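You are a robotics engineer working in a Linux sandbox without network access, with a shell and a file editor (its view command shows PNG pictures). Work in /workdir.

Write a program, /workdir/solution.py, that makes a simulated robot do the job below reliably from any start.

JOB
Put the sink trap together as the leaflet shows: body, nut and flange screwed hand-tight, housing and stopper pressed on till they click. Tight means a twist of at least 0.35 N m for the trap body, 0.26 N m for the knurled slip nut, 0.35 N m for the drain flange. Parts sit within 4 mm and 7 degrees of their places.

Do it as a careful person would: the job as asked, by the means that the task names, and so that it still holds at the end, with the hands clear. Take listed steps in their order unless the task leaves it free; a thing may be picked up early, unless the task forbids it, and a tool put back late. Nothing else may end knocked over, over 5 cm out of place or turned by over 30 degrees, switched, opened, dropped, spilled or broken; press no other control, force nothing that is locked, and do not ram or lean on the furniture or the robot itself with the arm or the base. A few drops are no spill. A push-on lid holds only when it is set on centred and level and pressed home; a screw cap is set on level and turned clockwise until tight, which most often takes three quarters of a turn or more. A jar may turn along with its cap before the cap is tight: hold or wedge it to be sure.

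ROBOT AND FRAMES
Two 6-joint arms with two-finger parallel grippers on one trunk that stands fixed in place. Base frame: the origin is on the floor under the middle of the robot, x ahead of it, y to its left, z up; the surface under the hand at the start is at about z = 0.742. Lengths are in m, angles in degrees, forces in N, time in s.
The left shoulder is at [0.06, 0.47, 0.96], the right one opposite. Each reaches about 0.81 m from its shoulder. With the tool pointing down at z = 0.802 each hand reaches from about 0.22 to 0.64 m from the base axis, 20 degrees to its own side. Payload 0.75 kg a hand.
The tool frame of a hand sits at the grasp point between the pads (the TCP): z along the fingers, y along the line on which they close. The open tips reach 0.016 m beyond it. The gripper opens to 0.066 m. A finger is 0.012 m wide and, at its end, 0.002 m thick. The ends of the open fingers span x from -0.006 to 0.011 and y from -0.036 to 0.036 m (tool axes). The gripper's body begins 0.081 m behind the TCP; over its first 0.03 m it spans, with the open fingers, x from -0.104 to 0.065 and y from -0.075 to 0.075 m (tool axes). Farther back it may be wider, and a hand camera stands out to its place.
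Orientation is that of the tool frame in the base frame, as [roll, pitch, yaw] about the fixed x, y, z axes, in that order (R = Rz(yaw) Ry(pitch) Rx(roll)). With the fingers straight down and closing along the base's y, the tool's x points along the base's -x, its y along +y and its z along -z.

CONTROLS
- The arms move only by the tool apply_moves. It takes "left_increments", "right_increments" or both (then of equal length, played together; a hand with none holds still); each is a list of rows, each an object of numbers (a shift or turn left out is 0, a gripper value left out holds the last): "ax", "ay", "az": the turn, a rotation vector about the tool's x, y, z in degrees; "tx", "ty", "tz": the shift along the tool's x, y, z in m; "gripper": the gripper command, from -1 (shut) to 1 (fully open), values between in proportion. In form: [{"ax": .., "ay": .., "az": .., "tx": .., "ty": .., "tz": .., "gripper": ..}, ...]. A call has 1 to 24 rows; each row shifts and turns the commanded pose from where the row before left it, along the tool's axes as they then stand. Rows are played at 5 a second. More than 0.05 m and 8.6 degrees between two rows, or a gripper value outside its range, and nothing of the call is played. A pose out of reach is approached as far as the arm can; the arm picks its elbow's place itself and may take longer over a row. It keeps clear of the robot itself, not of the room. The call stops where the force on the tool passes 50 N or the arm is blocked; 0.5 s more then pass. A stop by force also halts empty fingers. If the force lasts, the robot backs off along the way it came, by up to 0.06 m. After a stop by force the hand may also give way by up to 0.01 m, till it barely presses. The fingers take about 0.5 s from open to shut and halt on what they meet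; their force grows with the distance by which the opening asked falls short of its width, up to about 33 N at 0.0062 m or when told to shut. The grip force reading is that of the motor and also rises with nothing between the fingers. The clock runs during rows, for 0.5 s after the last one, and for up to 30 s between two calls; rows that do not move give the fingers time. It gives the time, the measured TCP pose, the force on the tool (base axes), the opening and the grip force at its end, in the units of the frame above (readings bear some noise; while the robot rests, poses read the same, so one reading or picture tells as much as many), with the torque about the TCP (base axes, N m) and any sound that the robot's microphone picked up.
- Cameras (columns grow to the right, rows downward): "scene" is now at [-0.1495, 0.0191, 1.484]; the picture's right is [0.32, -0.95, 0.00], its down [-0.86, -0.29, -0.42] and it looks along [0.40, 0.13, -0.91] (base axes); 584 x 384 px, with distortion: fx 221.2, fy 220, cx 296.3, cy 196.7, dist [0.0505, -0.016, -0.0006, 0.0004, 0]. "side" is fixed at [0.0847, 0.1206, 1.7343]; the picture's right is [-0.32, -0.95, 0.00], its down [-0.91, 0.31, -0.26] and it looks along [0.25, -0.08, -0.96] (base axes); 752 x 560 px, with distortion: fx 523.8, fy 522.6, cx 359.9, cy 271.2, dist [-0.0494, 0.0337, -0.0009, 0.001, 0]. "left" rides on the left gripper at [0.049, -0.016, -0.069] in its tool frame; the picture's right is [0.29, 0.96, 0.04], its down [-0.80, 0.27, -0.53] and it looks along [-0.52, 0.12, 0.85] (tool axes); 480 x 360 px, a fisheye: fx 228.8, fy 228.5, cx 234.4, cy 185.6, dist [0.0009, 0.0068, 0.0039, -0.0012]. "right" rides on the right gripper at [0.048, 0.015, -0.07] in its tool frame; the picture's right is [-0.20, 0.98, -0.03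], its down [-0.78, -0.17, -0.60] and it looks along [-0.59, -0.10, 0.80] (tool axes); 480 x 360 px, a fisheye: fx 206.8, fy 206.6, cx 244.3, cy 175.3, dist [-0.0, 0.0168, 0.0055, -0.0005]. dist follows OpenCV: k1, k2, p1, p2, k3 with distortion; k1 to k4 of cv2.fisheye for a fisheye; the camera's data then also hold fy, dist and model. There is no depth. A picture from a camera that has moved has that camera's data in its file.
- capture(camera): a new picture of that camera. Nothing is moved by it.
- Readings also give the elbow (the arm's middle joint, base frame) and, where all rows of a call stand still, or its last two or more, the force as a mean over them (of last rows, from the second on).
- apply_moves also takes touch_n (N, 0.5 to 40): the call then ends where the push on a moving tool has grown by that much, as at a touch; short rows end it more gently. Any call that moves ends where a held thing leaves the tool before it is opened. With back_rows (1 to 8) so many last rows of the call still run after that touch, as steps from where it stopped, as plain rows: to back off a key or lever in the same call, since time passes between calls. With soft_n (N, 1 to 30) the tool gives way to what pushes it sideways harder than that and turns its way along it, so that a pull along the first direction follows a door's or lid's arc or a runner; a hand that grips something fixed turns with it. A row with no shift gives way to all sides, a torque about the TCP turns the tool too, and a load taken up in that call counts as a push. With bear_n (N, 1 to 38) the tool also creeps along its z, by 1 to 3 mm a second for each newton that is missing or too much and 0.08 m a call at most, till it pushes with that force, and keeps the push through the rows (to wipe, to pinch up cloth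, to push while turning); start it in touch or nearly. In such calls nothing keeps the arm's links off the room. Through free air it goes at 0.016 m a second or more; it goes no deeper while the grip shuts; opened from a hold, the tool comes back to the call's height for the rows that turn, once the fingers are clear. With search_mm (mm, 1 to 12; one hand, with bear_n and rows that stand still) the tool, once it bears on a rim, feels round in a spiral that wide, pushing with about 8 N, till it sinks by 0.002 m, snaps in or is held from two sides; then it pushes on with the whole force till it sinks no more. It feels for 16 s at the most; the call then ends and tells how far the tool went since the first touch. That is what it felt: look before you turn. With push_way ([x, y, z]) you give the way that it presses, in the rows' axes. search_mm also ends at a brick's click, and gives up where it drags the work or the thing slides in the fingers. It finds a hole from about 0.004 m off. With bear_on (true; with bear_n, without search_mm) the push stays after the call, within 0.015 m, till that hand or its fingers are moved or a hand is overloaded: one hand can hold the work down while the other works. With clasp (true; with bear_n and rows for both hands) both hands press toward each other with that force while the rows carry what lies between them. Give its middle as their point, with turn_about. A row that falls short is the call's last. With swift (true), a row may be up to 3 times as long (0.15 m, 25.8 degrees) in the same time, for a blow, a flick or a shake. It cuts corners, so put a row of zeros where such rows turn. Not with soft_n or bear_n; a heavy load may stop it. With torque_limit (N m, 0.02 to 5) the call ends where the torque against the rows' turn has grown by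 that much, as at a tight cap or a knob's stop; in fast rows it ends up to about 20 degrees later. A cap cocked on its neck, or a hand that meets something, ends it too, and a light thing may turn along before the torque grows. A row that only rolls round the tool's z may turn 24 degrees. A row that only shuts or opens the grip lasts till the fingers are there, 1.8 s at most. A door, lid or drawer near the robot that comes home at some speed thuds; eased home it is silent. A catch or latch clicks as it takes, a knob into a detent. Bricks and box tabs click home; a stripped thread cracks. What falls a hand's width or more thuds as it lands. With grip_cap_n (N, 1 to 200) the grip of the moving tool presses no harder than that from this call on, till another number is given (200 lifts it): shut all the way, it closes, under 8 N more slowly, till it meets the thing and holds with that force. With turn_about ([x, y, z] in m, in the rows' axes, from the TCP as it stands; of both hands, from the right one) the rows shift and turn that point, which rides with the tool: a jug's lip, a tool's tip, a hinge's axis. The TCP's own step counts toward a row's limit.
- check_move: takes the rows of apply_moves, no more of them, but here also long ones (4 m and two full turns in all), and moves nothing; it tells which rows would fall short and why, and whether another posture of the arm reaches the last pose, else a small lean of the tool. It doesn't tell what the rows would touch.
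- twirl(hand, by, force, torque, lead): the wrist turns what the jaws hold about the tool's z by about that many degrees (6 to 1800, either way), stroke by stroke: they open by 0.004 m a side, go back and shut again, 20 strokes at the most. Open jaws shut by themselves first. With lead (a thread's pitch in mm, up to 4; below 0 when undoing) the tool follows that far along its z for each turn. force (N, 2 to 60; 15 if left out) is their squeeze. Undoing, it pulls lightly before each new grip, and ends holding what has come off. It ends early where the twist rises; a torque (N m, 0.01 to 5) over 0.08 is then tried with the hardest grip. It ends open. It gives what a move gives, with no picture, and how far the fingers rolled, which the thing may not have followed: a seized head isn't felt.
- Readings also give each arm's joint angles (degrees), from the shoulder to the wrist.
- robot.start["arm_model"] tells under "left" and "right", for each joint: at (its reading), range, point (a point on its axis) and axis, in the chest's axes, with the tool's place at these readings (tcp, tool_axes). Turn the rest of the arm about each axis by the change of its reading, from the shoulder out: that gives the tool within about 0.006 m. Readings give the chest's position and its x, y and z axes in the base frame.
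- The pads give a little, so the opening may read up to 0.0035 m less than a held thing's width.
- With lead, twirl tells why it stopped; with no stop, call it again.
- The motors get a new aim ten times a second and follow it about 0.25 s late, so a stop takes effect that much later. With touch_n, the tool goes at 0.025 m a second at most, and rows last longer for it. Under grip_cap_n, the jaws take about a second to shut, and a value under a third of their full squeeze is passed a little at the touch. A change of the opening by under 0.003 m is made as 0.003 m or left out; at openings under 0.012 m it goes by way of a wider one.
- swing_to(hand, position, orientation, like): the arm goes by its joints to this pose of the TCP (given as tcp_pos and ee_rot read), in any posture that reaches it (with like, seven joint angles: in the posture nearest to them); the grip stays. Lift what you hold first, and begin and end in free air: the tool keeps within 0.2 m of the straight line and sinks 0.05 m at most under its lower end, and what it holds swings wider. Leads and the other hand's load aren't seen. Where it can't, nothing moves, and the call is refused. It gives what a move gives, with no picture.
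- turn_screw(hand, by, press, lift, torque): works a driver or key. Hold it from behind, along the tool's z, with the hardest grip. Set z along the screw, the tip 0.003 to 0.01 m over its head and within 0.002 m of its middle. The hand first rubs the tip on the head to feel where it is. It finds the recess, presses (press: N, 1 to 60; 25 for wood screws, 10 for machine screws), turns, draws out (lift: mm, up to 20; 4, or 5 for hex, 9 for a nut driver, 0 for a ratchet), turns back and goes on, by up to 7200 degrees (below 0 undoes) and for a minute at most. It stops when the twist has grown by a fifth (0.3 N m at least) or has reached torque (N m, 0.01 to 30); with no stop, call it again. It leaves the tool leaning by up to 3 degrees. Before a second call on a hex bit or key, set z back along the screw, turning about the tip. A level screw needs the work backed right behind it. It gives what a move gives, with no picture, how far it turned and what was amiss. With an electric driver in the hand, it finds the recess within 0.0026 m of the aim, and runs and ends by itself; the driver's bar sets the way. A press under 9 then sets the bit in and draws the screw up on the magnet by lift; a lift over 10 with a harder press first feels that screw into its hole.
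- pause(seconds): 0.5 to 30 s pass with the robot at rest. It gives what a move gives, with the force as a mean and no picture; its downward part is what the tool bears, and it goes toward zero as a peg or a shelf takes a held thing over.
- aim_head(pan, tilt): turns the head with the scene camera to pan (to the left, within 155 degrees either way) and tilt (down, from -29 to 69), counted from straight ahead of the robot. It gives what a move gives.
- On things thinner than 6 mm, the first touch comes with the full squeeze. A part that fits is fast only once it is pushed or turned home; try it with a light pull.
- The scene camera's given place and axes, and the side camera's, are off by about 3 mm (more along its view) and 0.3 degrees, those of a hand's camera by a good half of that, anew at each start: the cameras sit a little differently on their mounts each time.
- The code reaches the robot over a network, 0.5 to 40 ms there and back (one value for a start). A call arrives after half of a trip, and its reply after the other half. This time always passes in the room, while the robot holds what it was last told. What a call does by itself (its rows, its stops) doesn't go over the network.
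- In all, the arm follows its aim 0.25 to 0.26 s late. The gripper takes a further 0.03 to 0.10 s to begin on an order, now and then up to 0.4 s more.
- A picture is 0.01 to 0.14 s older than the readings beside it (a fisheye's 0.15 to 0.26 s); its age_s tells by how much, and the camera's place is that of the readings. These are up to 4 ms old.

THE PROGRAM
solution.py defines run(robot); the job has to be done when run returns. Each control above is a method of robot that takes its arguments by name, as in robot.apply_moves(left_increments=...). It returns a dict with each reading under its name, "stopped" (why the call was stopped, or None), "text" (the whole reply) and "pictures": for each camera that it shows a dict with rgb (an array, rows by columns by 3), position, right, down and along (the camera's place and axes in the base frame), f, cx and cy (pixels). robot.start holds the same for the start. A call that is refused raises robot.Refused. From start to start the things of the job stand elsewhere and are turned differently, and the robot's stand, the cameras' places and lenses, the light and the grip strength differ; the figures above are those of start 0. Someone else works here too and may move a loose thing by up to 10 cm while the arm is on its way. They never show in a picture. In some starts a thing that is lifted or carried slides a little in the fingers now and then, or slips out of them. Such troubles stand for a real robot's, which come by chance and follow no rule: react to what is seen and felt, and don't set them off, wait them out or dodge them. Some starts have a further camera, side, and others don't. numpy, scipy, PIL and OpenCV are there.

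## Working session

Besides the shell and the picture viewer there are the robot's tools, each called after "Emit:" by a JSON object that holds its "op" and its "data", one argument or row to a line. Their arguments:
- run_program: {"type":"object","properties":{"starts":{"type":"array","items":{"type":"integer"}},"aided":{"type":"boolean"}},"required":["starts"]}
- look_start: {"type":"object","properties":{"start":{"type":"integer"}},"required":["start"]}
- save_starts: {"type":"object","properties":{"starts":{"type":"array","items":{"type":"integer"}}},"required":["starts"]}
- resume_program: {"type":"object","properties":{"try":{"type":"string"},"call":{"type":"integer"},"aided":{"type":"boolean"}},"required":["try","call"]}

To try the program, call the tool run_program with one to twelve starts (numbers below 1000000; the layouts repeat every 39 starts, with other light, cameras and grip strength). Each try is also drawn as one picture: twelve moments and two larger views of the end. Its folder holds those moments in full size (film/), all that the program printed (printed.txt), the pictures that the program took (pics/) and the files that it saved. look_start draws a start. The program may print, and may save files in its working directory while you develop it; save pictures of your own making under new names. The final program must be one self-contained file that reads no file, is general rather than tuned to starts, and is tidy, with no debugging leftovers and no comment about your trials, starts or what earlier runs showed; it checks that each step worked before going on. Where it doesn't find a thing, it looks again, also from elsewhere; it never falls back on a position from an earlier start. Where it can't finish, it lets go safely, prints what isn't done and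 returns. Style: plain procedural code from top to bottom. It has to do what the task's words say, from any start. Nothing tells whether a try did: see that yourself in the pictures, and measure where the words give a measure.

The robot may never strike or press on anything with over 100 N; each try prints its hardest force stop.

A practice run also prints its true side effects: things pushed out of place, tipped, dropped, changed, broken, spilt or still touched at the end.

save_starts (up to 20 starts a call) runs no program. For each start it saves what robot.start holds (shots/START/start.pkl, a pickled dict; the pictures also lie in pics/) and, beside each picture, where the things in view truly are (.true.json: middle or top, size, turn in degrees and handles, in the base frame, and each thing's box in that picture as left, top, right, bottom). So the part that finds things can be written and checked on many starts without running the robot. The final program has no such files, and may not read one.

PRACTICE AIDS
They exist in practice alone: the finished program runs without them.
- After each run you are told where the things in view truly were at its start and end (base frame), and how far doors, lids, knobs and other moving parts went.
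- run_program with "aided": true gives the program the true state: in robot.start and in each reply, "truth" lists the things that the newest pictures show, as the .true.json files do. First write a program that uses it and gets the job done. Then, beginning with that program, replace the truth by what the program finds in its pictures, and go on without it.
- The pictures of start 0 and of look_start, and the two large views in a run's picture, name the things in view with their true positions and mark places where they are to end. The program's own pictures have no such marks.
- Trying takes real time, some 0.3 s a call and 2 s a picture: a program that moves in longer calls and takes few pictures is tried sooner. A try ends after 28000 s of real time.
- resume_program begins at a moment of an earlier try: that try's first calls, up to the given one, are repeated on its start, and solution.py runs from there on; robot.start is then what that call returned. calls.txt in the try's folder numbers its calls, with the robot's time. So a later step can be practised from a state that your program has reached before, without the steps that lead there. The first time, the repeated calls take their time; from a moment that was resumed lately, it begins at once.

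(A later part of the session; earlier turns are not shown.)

View /workdir/runs/042_start15/film/07_561s.png

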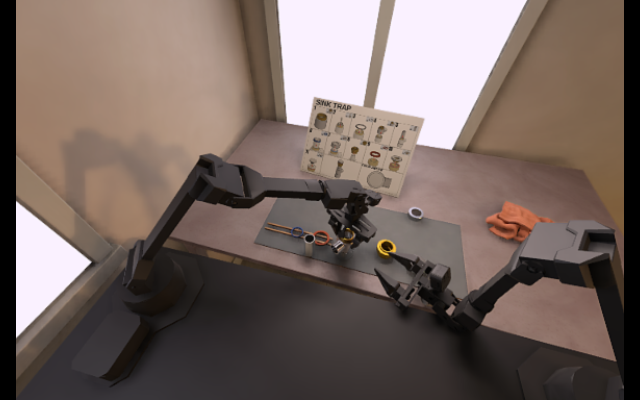

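```bash
cd /workdir && wc -l src/*.py && cat src/00_head.py src/10_math.py src/20_arm.py
```

```text
   13 src/00_head.py
   73 src/10_math.py
  199 src/20_arm.py
   50 src/30_cam.py
  152 src/35_calib.py
  224 src/40_parts.py
   42 src/50_survey.py
  197 src/55_find.py
  168 src/60_moves.py
  130 src/70_look.py
  186 src/75_grasp.py
  355 src/80_build.py
   54 src/90_run.py
 1843 total
"""Put the sink trap together with two soft arms and the cameras on their hands."""
from types import SimpleNamespace as Record

import cv2
import numpy as np
from scipy import sparse
from scipy.sparse.csgraph import connected_components
from scipy.spatial import ConvexHull, KDTree
from scipy.spatial.transform import Rotation

MM = 0.001
DEG = np.pi / 180
UP = np.array([0.0, 0.0, 1.0])


# ---------------------------------------------------------------- poses

def unit(v):
    v = np.asarray(v, float)
    return v / (np.linalg.norm(v, axis=-1, keepdims=True) + 1e-12)


def length(v):
    return np.linalg.norm(v, axis=-1)


def turn(vector):
    return Rotation.from_rotvec(vector).as_matrix()


def turn_vector(matrix):
    return Rotation.from_matrix(matrix).as_rotvec()


def about(axis, angle):
    """Rotation about x (0), y (1) or z (2)."""
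    i, j = (axis + 1) % 3, (axis + 2) % 3
    matrix = np.eye(3)
    matrix[i, i] = matrix[j, j] = np.cos(angle)
    matrix[j, i] = np.sin(angle)
    matrix[i, j] = -matrix[j, i]
    return matrix


def angle_between(a, b):
    return np.arctan2(length(np.cross(a, b)), np.dot(a, b))


def turn_onto(a, b):
    """The shortest rotation that takes direction a to direction b."""
    return turn(unit(np.cross(a, b)) * angle_between(a, b))


def wrap(angle):
    return (angle + np.pi) % (2 * np.pi) - np.pi


def heading(angle):
    return np.array([np.cos(angle), np.sin(angle), 0.0])


def pose(rotation, position):
    matrix = np.eye(4)
    matrix[:3, :3], matrix[:3, 3] = rotation, position
    return matrix


def inverse(frame):
    return pose(frame[:3, :3].T, -frame[:3, :3].T @ frame[:3, 3])


def apply(frame, points):
    return np.asarray(points) @ frame[:3, :3].T + frame[:3, 3]


def shifted(frame, shift):
    return pose(frame[:3, :3], frame[:3, 3] + shift)


def swung(frame, rotation, centre):
    """The frame after a rotation about a point."""
    return pose(rotation, centre - rotation @ centre) @ frame


def cross_matrix(v):
    return np.cross(np.eye(3), v[..., None, :])


# ---------------------------------------------------------------- arms

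TOOL_IN_LINK = np.array([[0.0, 0, 1], [0, 1, 0], [-1, 0, 0]])
OPEN = 66 * MM
STIFFNESS = np.array([43, 200, 200, 78, 37, 10.4])


def make_arm(start, name):
    """Link lengths from the robot's own model; joint angles are counted right-handed on both arms."""
    model = start["arm_model"][name]
    point = np.array(model["point"])
    upper = point[3] - point[1]
    mirror = np.sign(model["axis"][0][2])
    return Record(
        name=name, shoulder=point[1] + start["chest position"], upper=length(upper),
        crank=angle_between(UP, upper) - model["at"][1] * DEG, fore=length(point[5] - point[3]),
        hand=length(model["tcp"] - point[5]), sign=np.array([mirror, 1, 1, mirror, 1, mirror]),
        limits=np.delete(model["range"], 2, 0) * DEG, mount=None, lens=None, errors=np.zeros(15),
        read=None, aim=None, gap=OPEN, force=None, moment=None, holds=None,
        side=np.zeros(6), bias=np.zeros(6), play=np.zeros(6))


def chain(arm, q):
    """Tool pose, joint axes and points on them, for true joint angles."""
    waist = about(2, q[0])
    elbow = arm.shoulder + arm.upper * (waist @ about(1, q[1] + arm.crank))[:, 2]
    fore = waist @ about(1, q[1] + q[2] - np.pi / 2) @ about(0, q[3])
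    wrist = elbow + arm.fore * fore[:, 0]
    link = fore @ about(1, q[4]) @ about(0, q[5])
    axes = np.array([UP, waist[:, 1], waist[:, 1], fore[:, 0], fore[:, 1], link[:, 0]])
    points = np.array([arm.shoulder, arm.shoulder, elbow, wrist, wrist, wrist])
    return pose(link @ TOOL_IN_LINK, wrist + arm.hand * link[:, 0]), axes, points


def jacobian(arm, q, point):
    """Shift of a point that rides on the tool, and the tool's turn, for each joint."""
    _, axes, points = chain(arm, q)
    return np.vstack([np.cross(axes, point - points).T, axes.T])


def solve(arm, tool, near=None, margin=True):
    """True joint angles for a tool pose, or None where the arm can't take it with room to spare."""
    reach = tool[:3, 3] - arm.hand * tool[:3, 2] - arm.shoulder
    span = length(reach)
    if not 0.15 < span < arm.upper + arm.fore - 0.008 * margin:
        return None
    waist = np.arctan2(reach[1], reach[0])
    slope = np.arccos(reach[2] / span)
    upper = slope - np.arccos((arm.upper ** 2 + span ** 2 - arm.fore ** 2) / (2 * arm.upper * span))
    fore = slope + np.arccos((arm.fore ** 2 + span ** 2 - arm.upper ** 2) / (2 * arm.fore * span))
    wrist = (about(2, waist) @ about(1, fore - np.pi / 2)).T @ tool[:3, :3] @ TOOL_IN_LINK.T
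    options = []
    for flip in (1, -1):
        q = np.array([waist, upper - arm.crank, fore - upper + arm.crank,
                      np.arctan2(flip * wrist[1, 0], -flip * wrist[2, 0]),
                      flip * np.arccos(np.clip(wrist[0, 0], -1, 1)),
                      np.arctan2(flip * wrist[0, 1], flip * wrist[0, 2])])
        options.append((abs(q[3] - (0 if near is None else near[3])), flip, q))
    q = min(options)[2]
    motor = q - arm.errors[:6]
    inside = np.all((motor > arm.limits[:, 0] + 3 * DEG) & (motor < arm.limits[:, 1] - 3 * DEG))
    return q if inside or not margin else None


def levers(arm, q):
    """How far the arm's weight hangs out from the shoulder, the elbow and the wrist."""
    hand = arm.hand * (np.sin(q[1] + q[2]) * np.cos(q[4]) + np.cos(q[1] + q[2]) * np.sin(q[4]) * np.cos(q[3]))
    fore = arm.fore * np.sin(q[1] + q[2]) + 0.35 * hand
    return np.array([0, 1.6 * arm.upper * np.sin(q[1] + arm.crank) + fore, fore, 0, hand, 0])


def joint_errors(arm, q):
    """Matrix from the joints' zero errors and the links' bending to true minus read angles."""
    return np.hstack([np.eye(6), np.diag(levers(arm, q))[:, [1, 2, 4]]])


def true_angles(arm, read=None):
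    read = arm.read if read is None else read
    return read + joint_errors(arm, read) @ arm.errors[:9]


def tool_pose(arm, read=None):
    return chain(arm, true_angles(arm, read))[0]


def read_pose(reply, name):
    return pose(Rotation.from_euler("xyz", reply[name + "_ee_rot"], degrees=True).as_matrix(),
                reply[name + "_tcp_pos"])


def take_readings(job, reply):
    """Keep what a reply tells. The tool's position sharpens the coarser joint readings."""
    job.reply = reply
    job.heard += str(reply.get("heard") or "")
    for arm in job.arms:
        q = np.delete(reply[arm.name + "_joint angles"], 2) * DEG * arm.sign
        tool, told = chain(arm, q)[0], read_pose(reply, arm.name)
        weight = np.repeat([15.0, 1.0], 3)
        miss = np.r_[told[:3, 3] - tool[:3, 3], turn_vector(told[:3, :3] @ tool[:3, :3].T)] * weight
        slope = jacobian(arm, q, tool[:3, 3]) * weight[:, None]
        arm.read = q + np.linalg.solve(slope.T @ slope + np.eye(6), slope.T @ miss)
        arm.gap = reply[arm.name + "_finger_gap"]
        arm.force = np.array(reply.get(arm.name + "_mean force", reply[arm.name + "_wrist_force"]))
        arm.moment = np.array(reply[arm.name + "_moment"])
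    return reply


def friction(arm, q):
    """How far a motor's aim gets ahead before the joint moves."""
    return (np.array([0.12, 0, 0.3, 0.1, 0.12, 0.2]) + levers(arm, q) * [0, 1.3, 0, 0, 0, 0]) * DEG + arm.play


def lead(arm, q):
    """How far the motors' aim must lie beyond the true angles q, against sag and friction."""
    sag = levers(arm, q) * [0, 1.8, 1.8, 0, 1.0, 0] * DEG
    return arm.side * friction(arm, q) - sag + arm.bias - joint_errors(arm, q) @ arm.errors[:9]


def rows_between(arm, first, last):
    """Rows that take the commanded pose from one set of motor aims to the next."""
    step = inverse(chain(arm, first)[0]) @ chain(arm, last)[0]
    spin = turn_vector(step[:3, :3]) / DEG
    if length(step[:3, 3]) > 0.048 or length(spin) > 8.5:
        middle = (first + last) / 2
        return rows_between(arm, first, middle) + rows_between(arm, middle, last)
    return [dict(zip(("tx", "ty", "tz", "ax", "ay", "az"), np.r_[step[:3, 3], spin].tolist()))]


def learn_lag(arm, goal):
    """Adapt the sag and friction figures to where a free move has ended."""
    miss = np.clip(goal - true_angles(arm), -DEG, DEG) * (abs(arm.side) > 0.99)
    arm.bias += 0.4 * miss
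    arm.play = np.clip(arm.play + 0.15 * miss * arm.side, -0.1 * DEG * np.array([1, 4, 3, 1, 1, 1]), 0.6 * DEG)


def play(job, arm, rows):
    """Play rows. A stop leaves the motors' aim where the arm has got to."""
    for k in range(0, len(rows), 24):
        reply = take_readings(job, job.robot.apply_moves(**{arm.name + "_increments": rows[k:k + 24]}))
        if reply["stopped"] or "out of reach" in reply["text"]:
            arm.aim = arm.read
            raise RuntimeError("the %s arm was stopped: %s" % (arm.name, reply["stopped"] or "out of reach"))


def drive(job, arm, aims, rest=0):
    """Take the motors through a list of aims."""
    rows = [row for one, two in zip([arm.aim] + aims, aims) for row in rows_between(arm, one, two)]
    play(job, arm, rows + [{"tz": 0.0}] * rest)
    arm.aim = aims[-1]


def roll(job, arm, angle, pace):
    """Turn the hand about its own axis, by at most pace a row."""
    count = int(abs(angle) / pace) + 1
    play(job, arm, [{"az": float(angle / DEG / count)}] * count)
    arm.aim = arm.aim + angle * np.eye(6)[5]


def follow(job, arm, path, free=True):
    """Run through true joint angles, one a row."""
    aims, before = [], true_angles(arm)
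    for q in path:
        arm.side = np.clip(arm.side + (q - before) / (0.08 * DEG), -1, 1)
        aims.append(q + lead(arm, q))
        before = q
    drive(job, arm, aims, rest=1)
    if free:
        learn_lag(arm, before)


def creep(job, arm, point, ahead, aside):
    """Move a point that rides on the tool ahead, and aside as far as neither shoulder nor elbow has to turn
    back. The commanded orientation stays as it is, since small turns are carried out in jerks."""
    q = true_angles(arm)
    slope = jacobian(arm, q, point)
    if abs(aside @ unit(slope[:3, 0])) > 0.15 * MM:
        side = np.sign(aside @ slope[:3, 0])
        aside = aside + 0.8 * (side - arm.side[0]) * friction(arm, q)[0] * slope[:3, 0]
        arm.side[0] = side
    along, across = np.linalg.solve(slope, np.c_[np.r_[ahead, 0, 0, 0], np.r_[aside, 0, 0, 0]]).T
    across[[1, 2, 4]] /= max(1, *(-across * arm.side / np.maximum(along * arm.side, 1e-9))[1:3])
    drive(job, arm, [solve(arm, shifted(chain(arm, arm.aim)[0], slope[:3] @ (along + across)), arm.aim, margin=False)])


def swing(job, arm, q):
    """Go to joint angles by the robot's own joint move; this also makes the motors' aim known."""
    arm.side = np.clip(arm.side + (q - true_angles(arm)) / (0.08 * DEG), -1, 1)
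    aim = q + lead(arm, q)
    tool = chain(arm, aim)[0]
    take_readings(job, job.robot.swing_to(
        hand=arm.name, position=tool[:3, 3].tolist(), like=np.insert(aim * arm.sign / DEG, 2, 0).tolist(),
        orientation=Rotation.from_matrix(tool[:3, :3]).as_euler("xyz", degrees=True).tolist()))
    arm.aim = aim


def set_fingers(job, arm, gap):
    play(job, arm, [{"gripper": float(np.clip(2 * gap / OPEN - 1, -1, 1))}])
```

```bash
cd /workdir && cat src/60_moves.py src/75_grasp.py
```

```text
# ---------------------------------------------------------------- moving clear of things

TIP = np.array([4 * MM, 0, 16 * MM])
HAND_BOXES = np.array([[(-36, -76, -112), (31, 76, -75)], [(-112, -22, -136), (-36, 22, -96)],
                       [(36, -29, -92), (64, 29, -64)], [(-42, -42, -230), (42, 42, -112)]]) * MM


def hand_points(gap):
    """Points that fill the fingers, and points that fill the rest of the hand, in the tool's frame."""
    fingers = [hull[:4] * k + hull[4:] * (1 - k) for hull in finger_hulls(gap) for k in np.linspace(0, 1, 5)]
    fingers += [(level[:2] + level[2:]) / 2 for level in fingers]
    boxes = [np.stack(np.meshgrid(*[np.linspace(a, b, int((b - a) / 0.022) + 2) for a, b in box.T]), -1)
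             for box in HAND_BOXES]
    return np.vstack(fingers), np.vstack([box.reshape(-1, 3) for box in boxes])


def bulk(job, part):
    """Radius, bottom and top of cylinders that hold a part, whichever way the body's outlet points."""
    outlet = [(48 * MM, 13 * MM, 43 * MM)] * (part.name == "body")
    return np.array([*part.shape[:, 1:4], *outlet]) * job.scale


def load_points(job, arm):
    """Points round the held part, in the tool's frame."""
    if not arm.holds:
        return np.zeros((0, 3))
    ring = np.array([heading(angle) for angle in np.arange(12) * 30 * DEG])
    return apply(arm.holds.frame, np.vstack([radius * ring + z * UP for radius, *ends in bulk(job, arm.holds) for z in ends]))


def distance_to(job, part, points):
    local = apply(inverse(place_of(part)), points)
    radius, low, high = bulk(job, part).T[:, :, None]
    gaps = np.stack([length(local[:, :2]) - radius, np.maximum(low - local[:, 2], local[:, 2] - high)], -1)
    return (length(np.maximum(gaps, 0)) + np.minimum(gaps.max(2), 0)).min()


def clearance(job, arm, tool, gap, skip=(), load=None):
    """Room between a hand at this pose and everything round it. The fingers may reach down to the board,
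    unless the hand is on its way, when the points of its load are given."""
    fingers, body = hand_points(gap)
    points = apply(tool, np.vstack([fingers, body] + ([] if load is None else [load])))
    lowest = points[len(fingers) * (load is None):, 2].min()
    room = [lowest - job.board - 8 * MM, job.scenery.query(points)[0].min() - 15 * MM]
    return min(room + [distance_to(job, part, points) for part in job.parts.values()
                       if part.hand is None and part.name not in skip])


def nearest_posture(arm, tool, near):
    """Joint angles for a pose, drawn in toward the shoulder if it is out of reach."""
    inward = unit((arm.shoulder - tool[:3, 3]) * [1, 1, 0])
    for draw in np.arange(0, 0.2, 0.004):
        q = solve(arm, shifted(tool, inward * draw), near)
        if q is not None:
            return q
    raise RuntimeError("a pose is out of the %s arm's reach" % arm.name)


def eased(arm, first, last, step):
    """Joint angles from first to last, gently at both ends."""
    one, two = chain(arm, first)[0], chain(arm, last)[0]
    count = int(max(length(two[:3, 3] - one[:3, 3]) / step, abs(last - first).max() / (6 * DEG))) + 1
    return [first + (last - first) * (1 - np.cos(np.pi * k / count)) / 2 for k in range(1, count + 1)]


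def travel(job, arm, goal):
    """Go to a tool pose: up, across at the lowest height that clears everything, and down.
    Rows can't take the wrist through its straight posture, so there the arm swings by its joints."""
    first = true_angles(arm)
    last = nearest_posture(arm, goal, None)
    ends = [chain(arm, q)[0] for q in (first, last)]
    load = load_points(job, arm)
    for height in job.board + np.arange(0.04, 0.38, 0.03):
        rise, over = [nearest_posture(arm, shifted(tool, UP * max(height - tool[2, 3], 0)), q)
                      for tool, q in zip(ends, (first, last))]
        if all(clearance(job, arm, chain(arm, q)[0], arm.gap, load=load) > 10 * MM
               for q in [rise] + eased(arm, rise, over, 20 * MM)):
            break
    path = eased(arm, first, rise, 20 * MM) + eased(arm, rise, over, 20 * MM) + eased(arm, over, last, 20 * MM)
    if any(q[4] * first[4] < 0 for q in path):
        path = [q for q in path if abs(q[4]) > 15 * DEG] + [last]
    rows = []
    for before, q in zip([first] + path, path):
        if before[4] * q[4] < 0:
            follow(job, arm, rows or [before], free=False)
            swing(job, arm, q)
            rows = []
        rows.append(q)
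    follow(job, arm, rows)


def pressing(arm, q, force):
    """Further motor aim with which the fingertips press straight down."""
    return -jacobian(arm, q, apply(chain(arm, q)[0], TIP * UP))[2] * force / STIFFNESS


def work_point(arm):
    """The underside of the part in the hand, or else the fingertips, in the tool's frame."""
    return arm.holds.frame[:3, 3] if arm.holds else TIP


def miss_of(arm, goal):
    return apply(tool_pose(arm), work_point(arm)) - apply(goal, work_point(arm))


def feed(job, arm, goal, most=4.0, way=-UP):
    """Go on straight to a pose in short steps, shortest at both ends, where touches are expected.
    Stops once the hand presses with the given force; returns the distance that is left."""
    miss = miss_of(arm, goal)
    first, left, lag, free, push = -miss @ way, -miss @ way, 0.0, -arm.force @ way, 0.0
    while left > 0.8 * MM and (lag < 2 * MM or push < most) and push < most + 5 and lag < 20 * MM:
        step = np.clip(0.4 * min(left, first - left) * (lag < 1.5 * MM and push < 2), 2 * MM, 6 * MM)
        step = min(step, max(left, 1.2 * MM))
        creep(job, arm, apply(tool_pose(arm), work_point(arm)), step * way, -0.6 * (miss + left * way))
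        miss = miss_of(arm, goal)
        gone, left, push = left + miss @ way, -miss @ way, -arm.force @ way - free
        lag = max(lag + step - gone, 0) * (0.5 if gone > 0.5 * step else 1)
        free += 0.4 * push * (lag < 1 * MM)
        trace(job, arm, "down", step, miss, lag / MM)
    return left


def straight(job, arm, goal, free=False):
    """Go straight to a pose with the same orientation, gently at first."""
    shift = tool_pose(arm)[:3, 3] - goal[:3, 3]
    shares = 1 - np.linspace(0, 1, int(length(shift) / (7 * MM)) + 3)[1:] ** 1.5
    follow(job, arm, [nearest_posture(arm, shifted(goal, shift * share), true_angles(arm)) for share in shares], free)


def rise(job, arm, height):
    straight(job, arm, shifted(tool_pose(arm), height * UP))


def run_up(arm, goal):
    """Where a descent to a pose begins: above it and a little aside, so that shoulder and elbow are already
    turning their way when the hand gets there."""
    _, axes, points = chain(arm, nearest_posture(arm, goal, None))
    swings = np.cross(axes[1:3], points[3] - points[1:3])
    return 18 * MM * UP + 0.7 * DEG * np.sign(UP @ np.linalg.pinv(swings)) @ swings


def line_up(job, arm, goal, slack=1 * MM):
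    """Come down to a pose in free air; go up and come again if the hand ends beside it."""
    offset, start = np.zeros(3), run_up(arm, goal)
    for _ in range(3):
        if length(miss_of(arm, goal) - start) > 5 * MM:
            straight(job, arm, shifted(goal, start + offset))
        straight(job, arm, shifted(goal, 0.45 * start + offset), free=True)
        feed(job, arm, goal)
        if length(miss_of(arm, goal)[:2]) < slack:
            return
        offset = offset - miss_of(arm, goal) * [1, 1, 0]


def leaning(yaw, lean):
    """Orientation of a hand whose fingers point down and, by the lean, toward the heading yaw."""
    return about(2, yaw) @ about(1, -lean) @ FINGERS_DOWN


def park(job, arm):
    if abs(true_angles(arm) - PARKED).max() > 5 * DEG:
        travel(job, arm, chain(arm, PARKED)[0])


def other_arm(job, arm):
    return job.arms[arm is job.arms[0]]


# ---------------------------------------------------------------- taking parts

# Height of the fingertips above the underside of a part that is carried, in mm at the nominal size.
GRIP_AT = dict(cup=22, strainer=43, gasket=0, body=45.5, pipe=55, washer=1.5, nut=3, housing=19, seal=2,
               flange=13, stopper=16)


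def grip_width(job, part, level=None):
    """How wide a part is between fingers whose tips are at a level."""
    if part.name in RINGS:
        return (part.shape[0, 1] - part.shape[0, 0]) * job.scale
    return 2 * job.scale * part.shape[part.shape[:, 3] > (level or GRIP_AT[part.name]) * MM, 1].max()


def grip_opening(job, part, level=None):
    return min(grip_width(job, part, level) + 14 * MM, OPEN)


def grip_pose(job, arm, part, frame, yaw, lean):
    """Tool pose that takes a part, lying at this frame, round its middle or, if a ring, by its wall.
    The lean counts from the part's axis."""
    rotation = turn_onto(UP, frame[:3, 2]) @ leaning(yaw, lean)
    point = apply(frame, (GRIP_AT[part.name] * MM * job.scale + 4 * MM * np.sin(lean)) * UP)
    if part.name in RINGS:
        point = point - np.sign(arm.mount[1, 3]) * rotation[:, 1] * part.shape[0, :2].mean() * job.scale
        return pose(rotation, point - rotation @ (TIP + [3 * MM * np.sin(lean), 0, 0]))
    deeper = np.interp(lean / DEG, (45, 80), (0, 7)) * MM
    return pose(rotation, point - rotation @ (TIP + [8 * MM * np.sin(lean) - 1 * MM - deeper, 0, -deeper]))


def strain_of(arm, tool):
    """How awkward a pose is for the arm: near the end of its reach, or with the forearm twisted."""
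    q = solve(arm, tool)
    if q is None or q[4] < 10 * DEG:
        return np.inf
    spare = arm.upper + arm.fore - length(chain(arm, q)[2][3] - arm.shoulder)
    return (0.025 / spare) ** 2 + q[3] ** 2 + 0.03 * q[5] ** 2 + (0.3 / q[4]) ** 2


def easiest(job, arm, poses, gap, skip):
    """The cost and the number of the pose that the arm takes most easily and with most room."""
    best = (np.inf, 0)
    strains = [max(strain_of(arm, tool), strain_of(arm, shifted(tool, 30 * MM * UP))) for tool in poses]
    for k in np.argsort(strains):
        if strains[k] >= best[0]:
            break
        room = min(clearance(job, arm, shifted(poses[k], z * UP), gap, skip) for z in (0, 30 * MM))
        if room > 2 * MM:
            best = min(best, (strains[k] + (12 * MM / room) ** 2, k))
    return best


def best_grasp(job, part, start, target, leans=(0, 10, 20, 30, 40, 50)):
    """Choose the arm, the hand's lean and its headings for taking a part at one frame and setting it at another.
    A ring is set down with the hand heading outward, so that the arm's first joint alone can draw it aside."""
    options, gap = [], grip_opening(job, part)
    ends = (start, [part.name], 24), (target, [part.name] + job.built, 1 if part.name in RINGS else 24)
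    for arm in job.arms:
        for lean in np.array(leans) * DEG:
            costs, headings = [], []
            for frame, skip, count in ends:
                yaws = outward(arm, frame[:3, 3]) + np.arange(count) * 15 * DEG
                cost, k = easiest(job, arm, [grip_pose(job, arm, part, frame, yaw, lean) for yaw in yaws], gap, skip)
                costs.append(cost)
                headings.append(yaws[k])
            options.append(Record(cost=costs[0] + 1.5 * costs[1] + 2 * lean ** 2, arm=arm, lean=lean,
                                  yaw=headings[0], then=headings[1], target=target))
    return min(options, key=lambda option: option.cost)


def grips(job, arm, part, level=None):
    width = grip_width(job, part, level)
    return max(width - 4.5 * MM, 0.4 * MM) < arm.gap < width + 2.5 * MM


def shut_on(job, arm, part, level=None):
    set_fingers(job, arm, 0)
    trace(job, arm, "shut", grip_width(job, part, level))
    if not grips(job, arm, part, level):
        raise RuntimeError("the fingers didn't shut on the %s" % part.name)


def take(job, part, grasp):
    """Look at a part from just above, pick it up and see how it sits in the fingers."""
    if np.isinf(grasp.cost):
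        raise RuntimeError("no hand can take the %s to its place" % part.name)
    arm = grasp.arm
    trace(job, arm, "===== take " + part.name + " " + arm.name, grasp.lean / DEG, grasp.yaw / DEG, grasp.then / DEG, grasp.cost)
    park(job, other_arm(job, arm))
    goal = grip_pose(job, arm, part, part.frame, grasp.yaw, grasp.lean)
    above = (heights(job, part)[1] - apply(goal, TIP)[2] + 2 * MM + 6 * MM * abs(goal[2, 0])) * UP
    set_fingers(job, arm, max(grip_opening(job, part), 40 * MM))
    travel(job, arm, shifted(goal, above + run_up(arm, goal)))
    if refit(job, [snap(job, arm)], [part], wide=8 * MM) < FOUND:
        raise RuntimeError("the %s doesn't show where it was" % part.name)
    goal = grip_pose(job, arm, part, part.frame, grasp.yaw, grasp.lean)
    set_fingers(job, arm, grip_opening(job, part))
    line_up(job, arm, shifted(goal, above), 2 * MM)
    if feed(job, arm, goal) > 4 * MM:
        raise RuntimeError("the fingers didn't get round the %s" % part.name)
    shut_on(job, arm, part)
    arm.came_from = Record(target=part.frame, then=grasp.yaw)
    part.frame, part.hand, arm.holds = inverse(tool_pose(arm)) @ part.frame, arm, part
    rise(job, arm, 25 * MM)
    check_load(job, arm, [snap(job, arm)])


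def let_go(job, arm):
    part = arm.holds
    part.frame, part.hand, arm.holds = place_of(part), None, None
    set_fingers(job, arm, 13 * MM if part.name in RINGS else grip_opening(job, part))


def carry_pose(arm, target, yaw):
    """Tool pose that brings the held part to a target frame, with the hand toward a heading."""
    frame, rotation = arm.holds.frame, leaning(yaw, 0)
    rotation = turn_onto(UP, target[:3, 2]) @ turn_onto(rotation @ frame[:3, 2], UP) @ rotation
    return pose(rotation, target[:3, 3] - rotation @ frame[:3, 3])


def set_down(job, arm, plan):
    """Lower the held part to the plan's target until it is felt to rest, and let it go."""
    part, goal = arm.holds, carry_pose(arm, plan.target, plan.then)
    travel(job, arm, shifted(goal, 8 * MM * UP + run_up(arm, goal)))
    see_load(job, arm, [snap(job, arm)])
    goal = carry_pose(arm, plan.target, plan.then)
    line_up(job, arm, shifted(goal, 6 * MM * UP), 5 * MM)
    feed(job, arm, shifted(goal, -10 * MM * UP), 2)
    let_go(job, arm)
    part.frame = pose(plan.target[:3, :3], [*part.frame[:2, 3], plan.target[2, 3]])
    rise(job, arm, heights(job, part)[1] - apply(tool_pose(arm), TIP)[2] + 20 * MM)


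def board_places(job, part):
    """Free places on the board, and a cost for those with little room or near the outermost parts."""
    places = job.board_outline.mean(0) + lattice((0.2, 0.3, 0), 5 * MM)
    inside = np.array([cv2.pointPolygonTest(np.float32(job.board_outline[:, :2]), p[:2], True) for p in places])
    taken = job.rails + [middle_of(job, other) for other in job.parts.values() if other is not part]
    room = np.min([length((places - spot)[:, :2]) for spot in taken], 0)
    good = (inside > 0) & (room > 62 * MM)
    return places[good], (6 * MM / (inside[good] + 2 * MM)) ** 2 + (30 * MM / (room[good] - 58 * MM)) ** 2


def move_cup(job):
    """Stand the cup where one hand can work on the trap from straight above and the other reaches it too."""
    cup = job.parts["cup"]
    places, cost = board_places(job, cup)
    reach = np.array([length((places - arm.shoulder)[:, :2]) for arm in job.arms])
    for span, limit, ease in zip(np.sort(reach, 0), (0.555, 0.75), (0.025, 0.08)):
        cost += (ease / np.maximum(limit - span, 1e-4)) ** 2
    best = cost.argmin()
    job.worker = job.arms[reach[:, best].argmin()]
    grasp = best_grasp(job, cup, cup.frame, pose(np.eye(3), places[best]))
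    take(job, cup, grasp)
    set_down(job, grasp.arm, grasp)
    job.built = ["cup"]


def plan_turn_over(job, part):
    """A move that stands a fallen part up or, where no hand can, lays it so that one can next time."""
    places, cost = board_places(job, part)
    cost += (length(places - middle_of(job, part)) / 0.2) ** 2 + ((places[:, 0] - 0.36) / 0.06) ** 2
    if job.built:
        cost += (0.15 / length((places - on_axis(job, 0))[:, :2])) ** 4
    upright, *others = [shifted(frame, places[cost.argmin()]) for frame in resting_frames(job, part)]
    direct = best_grasp(job, part, part.frame, upright)
    if direct.cost < 15:
        return direct
    options = [(direct.cost, direct)]
    for frame in [frame for frame in others if frame[2, 2] > -0.3][::2]:
        first = best_grasp(job, part, part.frame, frame, (60, 90, 120, 135))
        options.append((first.cost + best_grasp(job, part, frame, upright, (30, 50)).cost, first))
    return min(options, key=lambda option: option[0])[1]


def stand_up(job, part):
    for _ in range(4):
        if angle_between(part.frame[:3, 2], UP) < 25 * DEG:
            return
        grasp = plan_turn_over(job, part)
        take(job, part, grasp)
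        set_down(job, grasp.arm, grasp)
        look_again(job, part)
    raise RuntimeError("the %s can't be stood up" % part.name)
```

```bash
cd /workdir && cat src/80_build.py src/90_run.py
```

```text
# ---------------------------------------------------------------- putting the trap together

# The leaflet's steps: the part that each one goes on, and the height of its underside above the cup's,
# in mm at the nominal size, when it is just set on and when it is home.
STEPS = dict(
    strainer=Record(on="cup", rest=7.7, home=7.7), gasket=Record(on="cup", rest=39.7, home=39.7),
    body=Record(on="cup", rest=49.2, home=42.6, twist=0.35), pipe=Record(on="body", rest=67.2, home=67.2),
    washer=Record(on="pipe", rest=98.8, home=98.8), nut=Record(on="pipe", rest=96.8, home=90.9, twist=0.26),
    housing=Record(on="pipe", rest=128.8, home=127.8), seal=Record(on="housing", rest=160.8, home=160.8),
    flange=Record(on="housing", rest=159.6, home=153.6, twist=0.35),
    stopper=Record(on="flange", rest=161.9, home=160.9))
STROKE = 155 * DEG
PITCH = 2.0
# A thread takes about three turns; more or less, depending on where it catches.
SHORTEST_THREAD = 740 * DEG
LONGEST_THREAD = 1100 * DEG


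def top_of_trap(job):
    return max((top_of(job, job.parts[name]) for name in job.built), key=lambda top: top[2])


def put_at(job, part, height):
    part.frame = pose(np.eye(3), on_axis(job, height))


def clear_trap(job, arm):
    rise(job, arm, max(top_of_trap(job)[2] - apply(tool_pose(arm), TIP)[2], 0) + 24 * MM)


def free_side(arm, yaw):
    """The way from the fingers to the middle of the ring that they hold."""
    return np.sign(arm.holds.frame[1, 3]) * leaning(yaw, 0)[:, 1]


def entry_pose(job, arm, yaw, nudge):
    """Tool pose that has the held part just over the rim that it goes on. A ring dips its free side over
    the rim, since the finger inside it can go no deeper."""
    part = arm.holds
    rim = top_of(job, job.parts[STEPS[part.name].on]) + nudge
    if part.name not in RINGS:
        return carry_pose(arm, pose(np.eye(3), rim + 3 * MM * UP), yaw)
    free = free_side(arm, yaw)
    ring = pose(turn_onto(UP, UP + 0.12 * free), rim + 1 * MM * free)
    tool = carry_pose(arm, ring, yaw)
    lowest = min(apply(tool, TIP)[2] - 4.5 * MM * abs(tool[2, 0]), apply(ring, -part.shape[0, 0] * free)[2])
    return shifted(tool, (rim[2] - lowest + 10 * MM) * UP)


def lower_part(job, arm, entry):
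    """Lower the held part from its entry pose until it rests; tells whether it has gone in."""
    part, step = arm.holds, STEPS[arm.holds.name]
    depth = top_of(job, job.parts[step.on])[2] - on_axis(job, step.rest)[2] + 3 * MM
    left = feed(job, arm, shifted(entry, -(depth + 2 * MM) * UP)) - 2 * MM
    trace(job, arm, "rests", left / MM)
    return left < (1.8 if part.name == "body" else 4) * MM


def hook_ring(job, arm, entry, yaw):
    """Hook a ring's free side over the rim and draw it against the neck, so that its held side clears the rim."""
    if feed(job, arm, shifted(entry, -9 * MM * UP), 1.5) > 3 * MM:
        return False
    q = true_angles(arm)
    sweep = jacobian(arm, q, entry[:3, 3])[:3, 0] @ free_side(arm, yaw)
    pull = -(4 * MM + miss_of(arm, entry) @ free_side(arm, yaw)) / sweep
    slack, arm.side[0] = (np.sign(pull) - arm.side[0]) * friction(arm, q)[0], np.sign(pull)
    drive(job, arm, [arm.aim + (pull + slack) * share * np.eye(6)[0] for share in (0.5, 1)], rest=1)
    trace(job, arm, "hooked", miss_of(arm, entry) / MM, free_side(arm, yaw))
    return True


def set_on(job, part):
    """Bring a part to the trap and lower it until it rests; try again a little aside if it lands on the rim."""
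    base = job.parts[STEPS[part.name].on]
    grasp = best_grasp(job, part, part.frame, pose(np.eye(3), top_of(job, base)))
    arm, job.heard = grasp.arm, ""
    take(job, part, grasp)
    for x, y in ((0, 0), (0, 0), (1, 0), (-1, 0), (0, 1), (0, -1)):
        nudge = about(2, grasp.then) @ [x, y, 0] * 1.5 * MM
        shots = two_views(job, arm, [base])
        check_load(job, arm, shots)
        check_trap(job, shots, base)
        entry = entry_pose(job, arm, grasp.then, nudge)
        travel(job, arm, shifted(entry, run_up(arm, entry)))
        for _ in range(3):
            line_up(job, arm, entry)
            check_load(job, arm, [snap(job, arm)])
            entry = entry_pose(job, arm, grasp.then, nudge)
            if length(miss_of(arm, entry)[:2]) < 1.4 * MM:
                break
        if hook_ring(job, arm, entry, grasp.then) if part.name in RINGS else lower_part(job, arm, entry):
            let_go(job, arm)
            put_at(job, part, STEPS[part.name].rest)
            part.heading, part.turned = grasp.then, 0.0
            job.built.append(part.name)
            return clear_trap(job, arm)
        straight(job, arm, shifted(entry, 22 * MM * UP))
    raise RuntimeError("the %s doesn't go on the %s" % (part.name, base.name))


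def upright_pose(arm, point, angle, off=0.0):
    """The hand straight above a point, with its wrist rolled to an angle and the fingertips at the point."""
    rotation = leaning(outward(arm, point) - angle - arm.errors[5], 0)
    return pose(rotation, point - rotation @ [off, 0, TIP[2]])


def look_down(job, part, high=0.2 * MM):
    """Hover over the trap and look at it from both sides of the hand's axis."""
    arm = job.worker
    set_fingers(job, arm, OPEN)
    above = upright_pose(arm, top_of_trap(job) + 2 * MM * UP, np.pi - STROKE)
    travel(job, arm, shifted(above, run_up(arm, above)))
    shots = [snap(job, arm)]
    roll(job, arm, -np.pi, 23 * DEG)
    shots.append(snap(job, arm))
    check_trap(job, shots, part, high)
    return shots


def roll_across(job, direction):
    """Roll the hovering hand forward, no more than needed, until its fingers stand on both sides of a heading."""
    angle = (outward(job.worker, top_of_trap(job)) - direction + STROKE) % np.pi
    roll(job, job.worker, angle, 23 * DEG)
    return angle - STROKE


def reach_down(job, height, gap, off=0.0, angle=-STROKE, force=4.0):
    """Lower the fingertips along the trap to a height or until they press; returns the height that they are at."""
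    arm = job.worker
    set_fingers(job, arm, gap)
    line_up(job, arm, upright_pose(arm, top_of_trap(job) + 2 * MM * UP, angle, off), 1.3 * MM)
    feed(job, arm, upright_pose(arm, on_axis(job, height), angle, off), force)
    trace(job, arm, "reached", height)
    return height_of(job, apply(tool_pose(arm), TIP))


def bear(job, arm, force):
    """Press straight down from where the hand is, with no push to the side."""
    q = true_angles(arm)
    arm.side = np.eye(6)[1] * (force > 0)
    aim = q + lead(arm, q) + pressing(arm, q, force)
    drive(job, arm, [(arm.aim + aim) / 2, aim], rest=2)
    trace(job, arm, "bear", force)


def centre_gasket(job, angle):
    """Close the fingers round the cup, which shoves a gasket that lies on the neck's rim back to the middle."""
    arm, cup = job.worker, job.parts["cup"]
    reach_down(job, STEPS["gasket"].home - 2, OPEN, TIP[0], angle)
    set_fingers(job, arm, grip_width(job, cup) - 2 * MM)
    set_fingers(job, arm, OPEN)
    clear_trap(job, arm)


def seat_ring(job, ring):
    """Push a ring down with both fingertips, which its neck guides, until it is felt in its seat. A cocked ring
    gives way best at its high side, which is most often where the fingers held it."""
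    arm, step, felt = job.worker, STEPS[ring.name], np.inf
    neck = job.parts[step.on]
    top = step.home + SHAPES[ring.name][0][3]
    gap = 2 * neck.shape[-1, 1] * job.scale + 0.6 * grip_width(job, ring)
    for count, aside in enumerate(np.array([0, 0, 60, 120, 30, 90, 150, 0, 60, 120]) * DEG):
        shots = look_down(job, neck)
        lift, *slope = see_gasket(job, shots, top) if ring.name == "gasket" else np.zeros(3)
        trace(job, arm, "ring seen", lift, length(slope), np.arctan2(*slope[::-1]) / DEG)
        if abs(felt - top) < 2 and lift < 3:
            return
        cocked = lift > 3 and length(slope) > 2
        angle = roll_across(job, np.arctan2(slope[0], -slope[1]) if cocked else ring.heading - aside)
        if cocked and count % 3 == 1:
            centre_gasket(job, angle)
            continue
        felt = reach_down(job, top - 4, gap, TIP[0], angle, 12)
        trace(job, arm, "ring felt", felt - top)
        bear(job, arm, 0)
        set_fingers(job, arm, gap + 14 * MM)
        clear_trap(job, arm)
    raise RuntimeError("the %s isn't felt in its seat" % ring.name)


def press_home(job, part):
    """Press on the housing's shoulder or the stopper's cap, harder and harder, until it clicks."""
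    arm, step = job.worker, STEPS[part.name]
    look_down(job, part)
    if part.name == "housing":
        face, gap = step.rest + SHAPES["housing"][1][3], 2 * part.shape[-1, 1] * job.scale + 4 * MM
    else:
        face, gap = step.rest + SHAPES["stopper"][1][3], 14 * MM
    if abs(reach_down(job, face - 5, gap, TIP[0]) - face) > 3.5:
        raise RuntimeError("the %s isn't felt on the trap" % part.name)
    if part.name == "housing":
        set_fingers(job, arm, 0)
    for force in range(4, 44, 3):
        bear(job, arm, force)
        if arm.force[2] > 41 or "snap" in job.heard and force > 8:
            break
    bear(job, arm, 0)
    set_fingers(job, arm, gap + 6 * MM)
    clear_trap(job, arm)
    if "snap" not in job.heard:
        raise RuntimeError("the %s didn't click" % part.name)
    put_at(job, part, step.home)


def hold_pose(job, arm, part, back):
    """The hand round the cup or the housing from the side; at the housing it tips up to keep under the other one."""
    height, lean = dict(cup=(17, 90), housing=(21, 100))[part.name]
    point = apply(part.frame, height * MM * job.scale * UP)
    rotation = leaning(outward(arm, point), lean * DEG)
    return pose(rotation, point - rotation @ [4 * MM, 0, 10 * MM] - back * heading(outward(arm, point)))


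def come_beside(job, arm, part, lift=0.0):
    set_fingers(job, arm, OPEN)
    travel(job, arm, shifted(hold_pose(job, arm, part, 130 * MM), (lift + 25 * MM) * UP))


def hold(job, arm, part):
    """Take hold of a part of the trap from the side, so that it can't turn along."""
    shots = []
    for back in (80 * MM, 45 * MM):
        straight(job, arm, hold_pose(job, arm, part, back), free=True)
        shots.insert(0, snap(job, arm))
    check_trap(job, shots, part, 2 * MM)
    if feed(job, arm, hold_pose(job, arm, part, 0), 4, heading(outward(arm, top_of_trap(job)))) > 3 * MM:
        raise RuntimeError("the fingers didn't get round the %s" % part.name)
    shut_on(job, arm, part)
    bear(job, arm, 0)


def withdraw(job, arm):
    """Open a level hand and draw it back from the trap."""
    tool = tool_pose(arm)
    way = 140 * MM - length((on_axis(job, 0) - tool[:3, 3])[:2])
    if tool[2, 2] > -0.3 and way > 20 * MM:
        set_fingers(job, arm, OPEN)
        straight(job, arm, shifted(tool_pose(arm), -way * unit(tool[:3, 2] * [1, 1, 0])))


def grip_from_above(job, part, level, angle=-STROKE):
    height = height_of(job, part.frame[:3, 3]) + level
    if reach_down(job, height, grip_opening(job, part, level), angle=angle) > height + 4:
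        raise RuntimeError("the fingers didn't get round the %s" % part.name)
    shut_on(job, job.worker, part, level)


def turn_by(job, part, angle, pace):
    """Turn the gripped part clockwise; returns the twist that is then felt."""
    arm = job.worker
    roll(job, arm, angle, pace)
    part.turned += angle
    put_at(job, part, max(height_of(job, part.frame[:3, 3]) - PITCH * angle / (2 * np.pi), STEPS[part.name].home))
    trace(job, arm, "turn", part.turned / DEG, arm.read[5] / DEG, (arm.aim - arm.read)[5] / DEG, other_arm(job, arm).moment[2], tool_pose(arm)[:2, 3] / MM)
    return arm.moment[2]


def run_down(job, part, force, until=np.inf):
    """Turn quickly, pressing lightly, to the end of the stroke or until the twist rises or the hand wanders."""
    arm, start = job.worker, tool_pose(job.worker)
    bear(job, arm, force)
    while arm.read[5] < STROKE - 5 * DEG and part.turned < until:
        twist = turn_by(job, part, min(45 * DEG, STROKE - arm.read[5]), 16 * DEG)
        if twist > 0.25 or length((tool_pose(arm) - start)[:2, 3]) > 9 * MM:
            part.turned = max(part.turned, LONGEST_THREAD)
            break
    bear(job, arm, 0)


def tighten(job, part):
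    """Turn in small steps, to the end of the stroke or until the twist stays well over the one asked for
    or the pads slip. Tells whether the part is tight."""
    arm, twists, wanted = job.worker, np.zeros(2), STEPS[part.name].twist
    while arm.read[5] < STROKE and twists[-2:].min() < wanted + 0.18 and (twists > 0.25).sum() < 9:
        step = 6 if twists[-1] < 0.2 else 2 if twists[-1] < wanted + 0.18 else 0.5
        twists = np.r_[twists, turn_by(job, part, step * DEG, 7 * DEG)]
    bear(job, arm, 0)
    return np.convolve(twists, [0.5, 0.5]).max() > wanted + 0.1


def tighten_in_air(job, part, level, angle):
    """Lift the trap by the part, high enough for the other hand to hold the cup, tighten the part,
    and stand the trap back on the board."""
    arm, helper, cup = job.worker, other_arm(job, job.worker), job.parts["cup"]
    for lift in np.arange(65, 150, 10) * MM:
        if all(clearance(job, helper, shifted(hold_pose(job, helper, cup, back), lift * UP), OPEN, job.built) > 12 * MM
               for back in np.arange(0, 140, 10) * MM):
            break
    come_beside(job, helper, cup, lift)
    grip_from_above(job, part, level, angle)
    built, start = [job.parts[name] for name in job.built], tool_pose(arm)
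    frames = [each.frame for each in built]
    try:
        rise(job, arm, lift)
        move_parts(built, tool_pose(arm) @ inverse(start))
        hold(job, helper, cup)
        return tighten(job, part)
    finally:
        for each, frame in zip(built, frames):
            each.frame = frame
        withdraw(job, helper)
        if grips(job, arm, part, level):
            down = upright_pose(arm, apply(start, TIP * UP), arm.read[5])
            line_up(job, arm, shifted(down, 4 * MM * UP), 4 * MM)
            feed(job, arm, shifted(down, -8 * MM * UP), 3)


def screw(job, part):
    """Turn a part clockwise, stroke by stroke, until it is tight. The housing turns freely on the pipe,
    so the other hand holds it all along against the flange."""
    arm, helper, step, tight = job.worker, other_arm(job, job.worker), STEPS[part.name], False
    if part.name == "flange":
        park(job, arm)
        come_beside(job, helper, job.parts["housing"])
        hold(job, helper, job.parts["housing"])
    shots = look_down(job, part, 1.5 * MM)
    for _ in range(8):
        if part.name == "flange":
            grip_from_above(job, part, GRIP_AT["flange"])
            run_down(job, part, 3, SHORTEST_THREAD)
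            tight = part.turned >= SHORTEST_THREAD and tighten(job, part)
        elif part.turned < LONGEST_THREAD or height_of(job, part.frame[:3, 3]) > step.rest - 3:
            grip_from_above(job, part, GRIP_AT[part.name])
            run_down(job, part, 8 if part.turned < LONGEST_THREAD else 15)
        elif part.name == "body":
            tight = tighten_in_air(job, part, 22, roll_across(job, outlet_heading(job, shots)))
        else:
            tight = tighten_in_air(job, part, GRIP_AT["nut"], -STROKE)
        set_fingers(job, arm, arm.gap + 16 * MM)
        centre_trap(job, tool_pose(arm)[:3, 3])
        clear_trap(job, arm)
        shots = look_down(job, part, 1.5 * MM)
        if tight:
            break
    withdraw(job, helper)
    park(job, helper)
    if not tight or height_of(job, part.frame[:3, 3]) > step.home + 2.5:
        raise RuntimeError("the %s isn't screwed home" % part.name)


FINISH = dict(gasket=seat_ring, body=screw, washer=seat_ring, nut=screw, housing=press_home, seal=seat_ring,
              flange=screw, stopper=press_home)


def add_part(job, part):
    if part.name not in job.built:
        stand_up(job, part)
        if part.name == "cup":
            move_cup(job)
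        else:
            set_on(job, part)
    if part.name in FINISH:
        park(job, other_arm(job, job.worker))
        FINISH[part.name](job, part)


# ---------------------------------------------------------------- the job

def stand_back(job):
    """From wherever a step has ended: let go of the trap, put back what a hand carries, and take both hands clear."""
    for arm in sorted(job.arms, key=lambda arm: -tool_pose(arm)[2, 2]):
        if arm.holds and grips(job, arm, arm.holds):
            rise(job, arm, 20 * MM)
            set_down(job, arm, arm.came_from)
        elif arm.holds:
            let_go(job, arm)
        withdraw(job, arm)
        set_fingers(job, arm, arm.gap + 12 * MM)
        rise(job, arm, 20 * MM)
        park(job, arm)
        swing(job, arm, PARKED)


def attempt(job, name, *steps):
    """Take steps until one goes wrong; tells whether all of them worked."""
    try:
        for step, *things in steps:
            step(job, *things)
    except (RuntimeError, job.robot.Refused) as trouble:
        print("%s: %s" % (name, trouble))
        trace_trouble(job, trouble)
        return False
    return True


def run(robot):
    job = Record(robot=robot, arms=[make_arm(robot.start, name) for name in ("left", "right")], heard="", built=[])
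    take_readings(job, robot.start)
    if not any(attempt(job, "looking round", [find_everything]) for _ in range(2)):
        print("Not done: the parts weren't all found, so nothing is put together.")
        return
    build_all(job, list(SHAPES))


def build_all(job, left):
    while left:
        part = job.parts[left[0]]
        if not (attempt(job, part.name, [add_part, part]) or any(
                attempt(job, part.name, [stand_back], [look_again, part], [add_part, part]) for _ in range(RETRIES))):
            break
        left.pop(0)
        trace_done(job, part)
    if not attempt(job, "standing back", [stand_back]):
        attempt(job, "letting go", *[[set_fingers, arm, OPEN] for arm in job.arms], [stand_back])
    print("Not done: %s." % ", ".join(left) if left else "The trap is put together.")


RETRIES = 3
```

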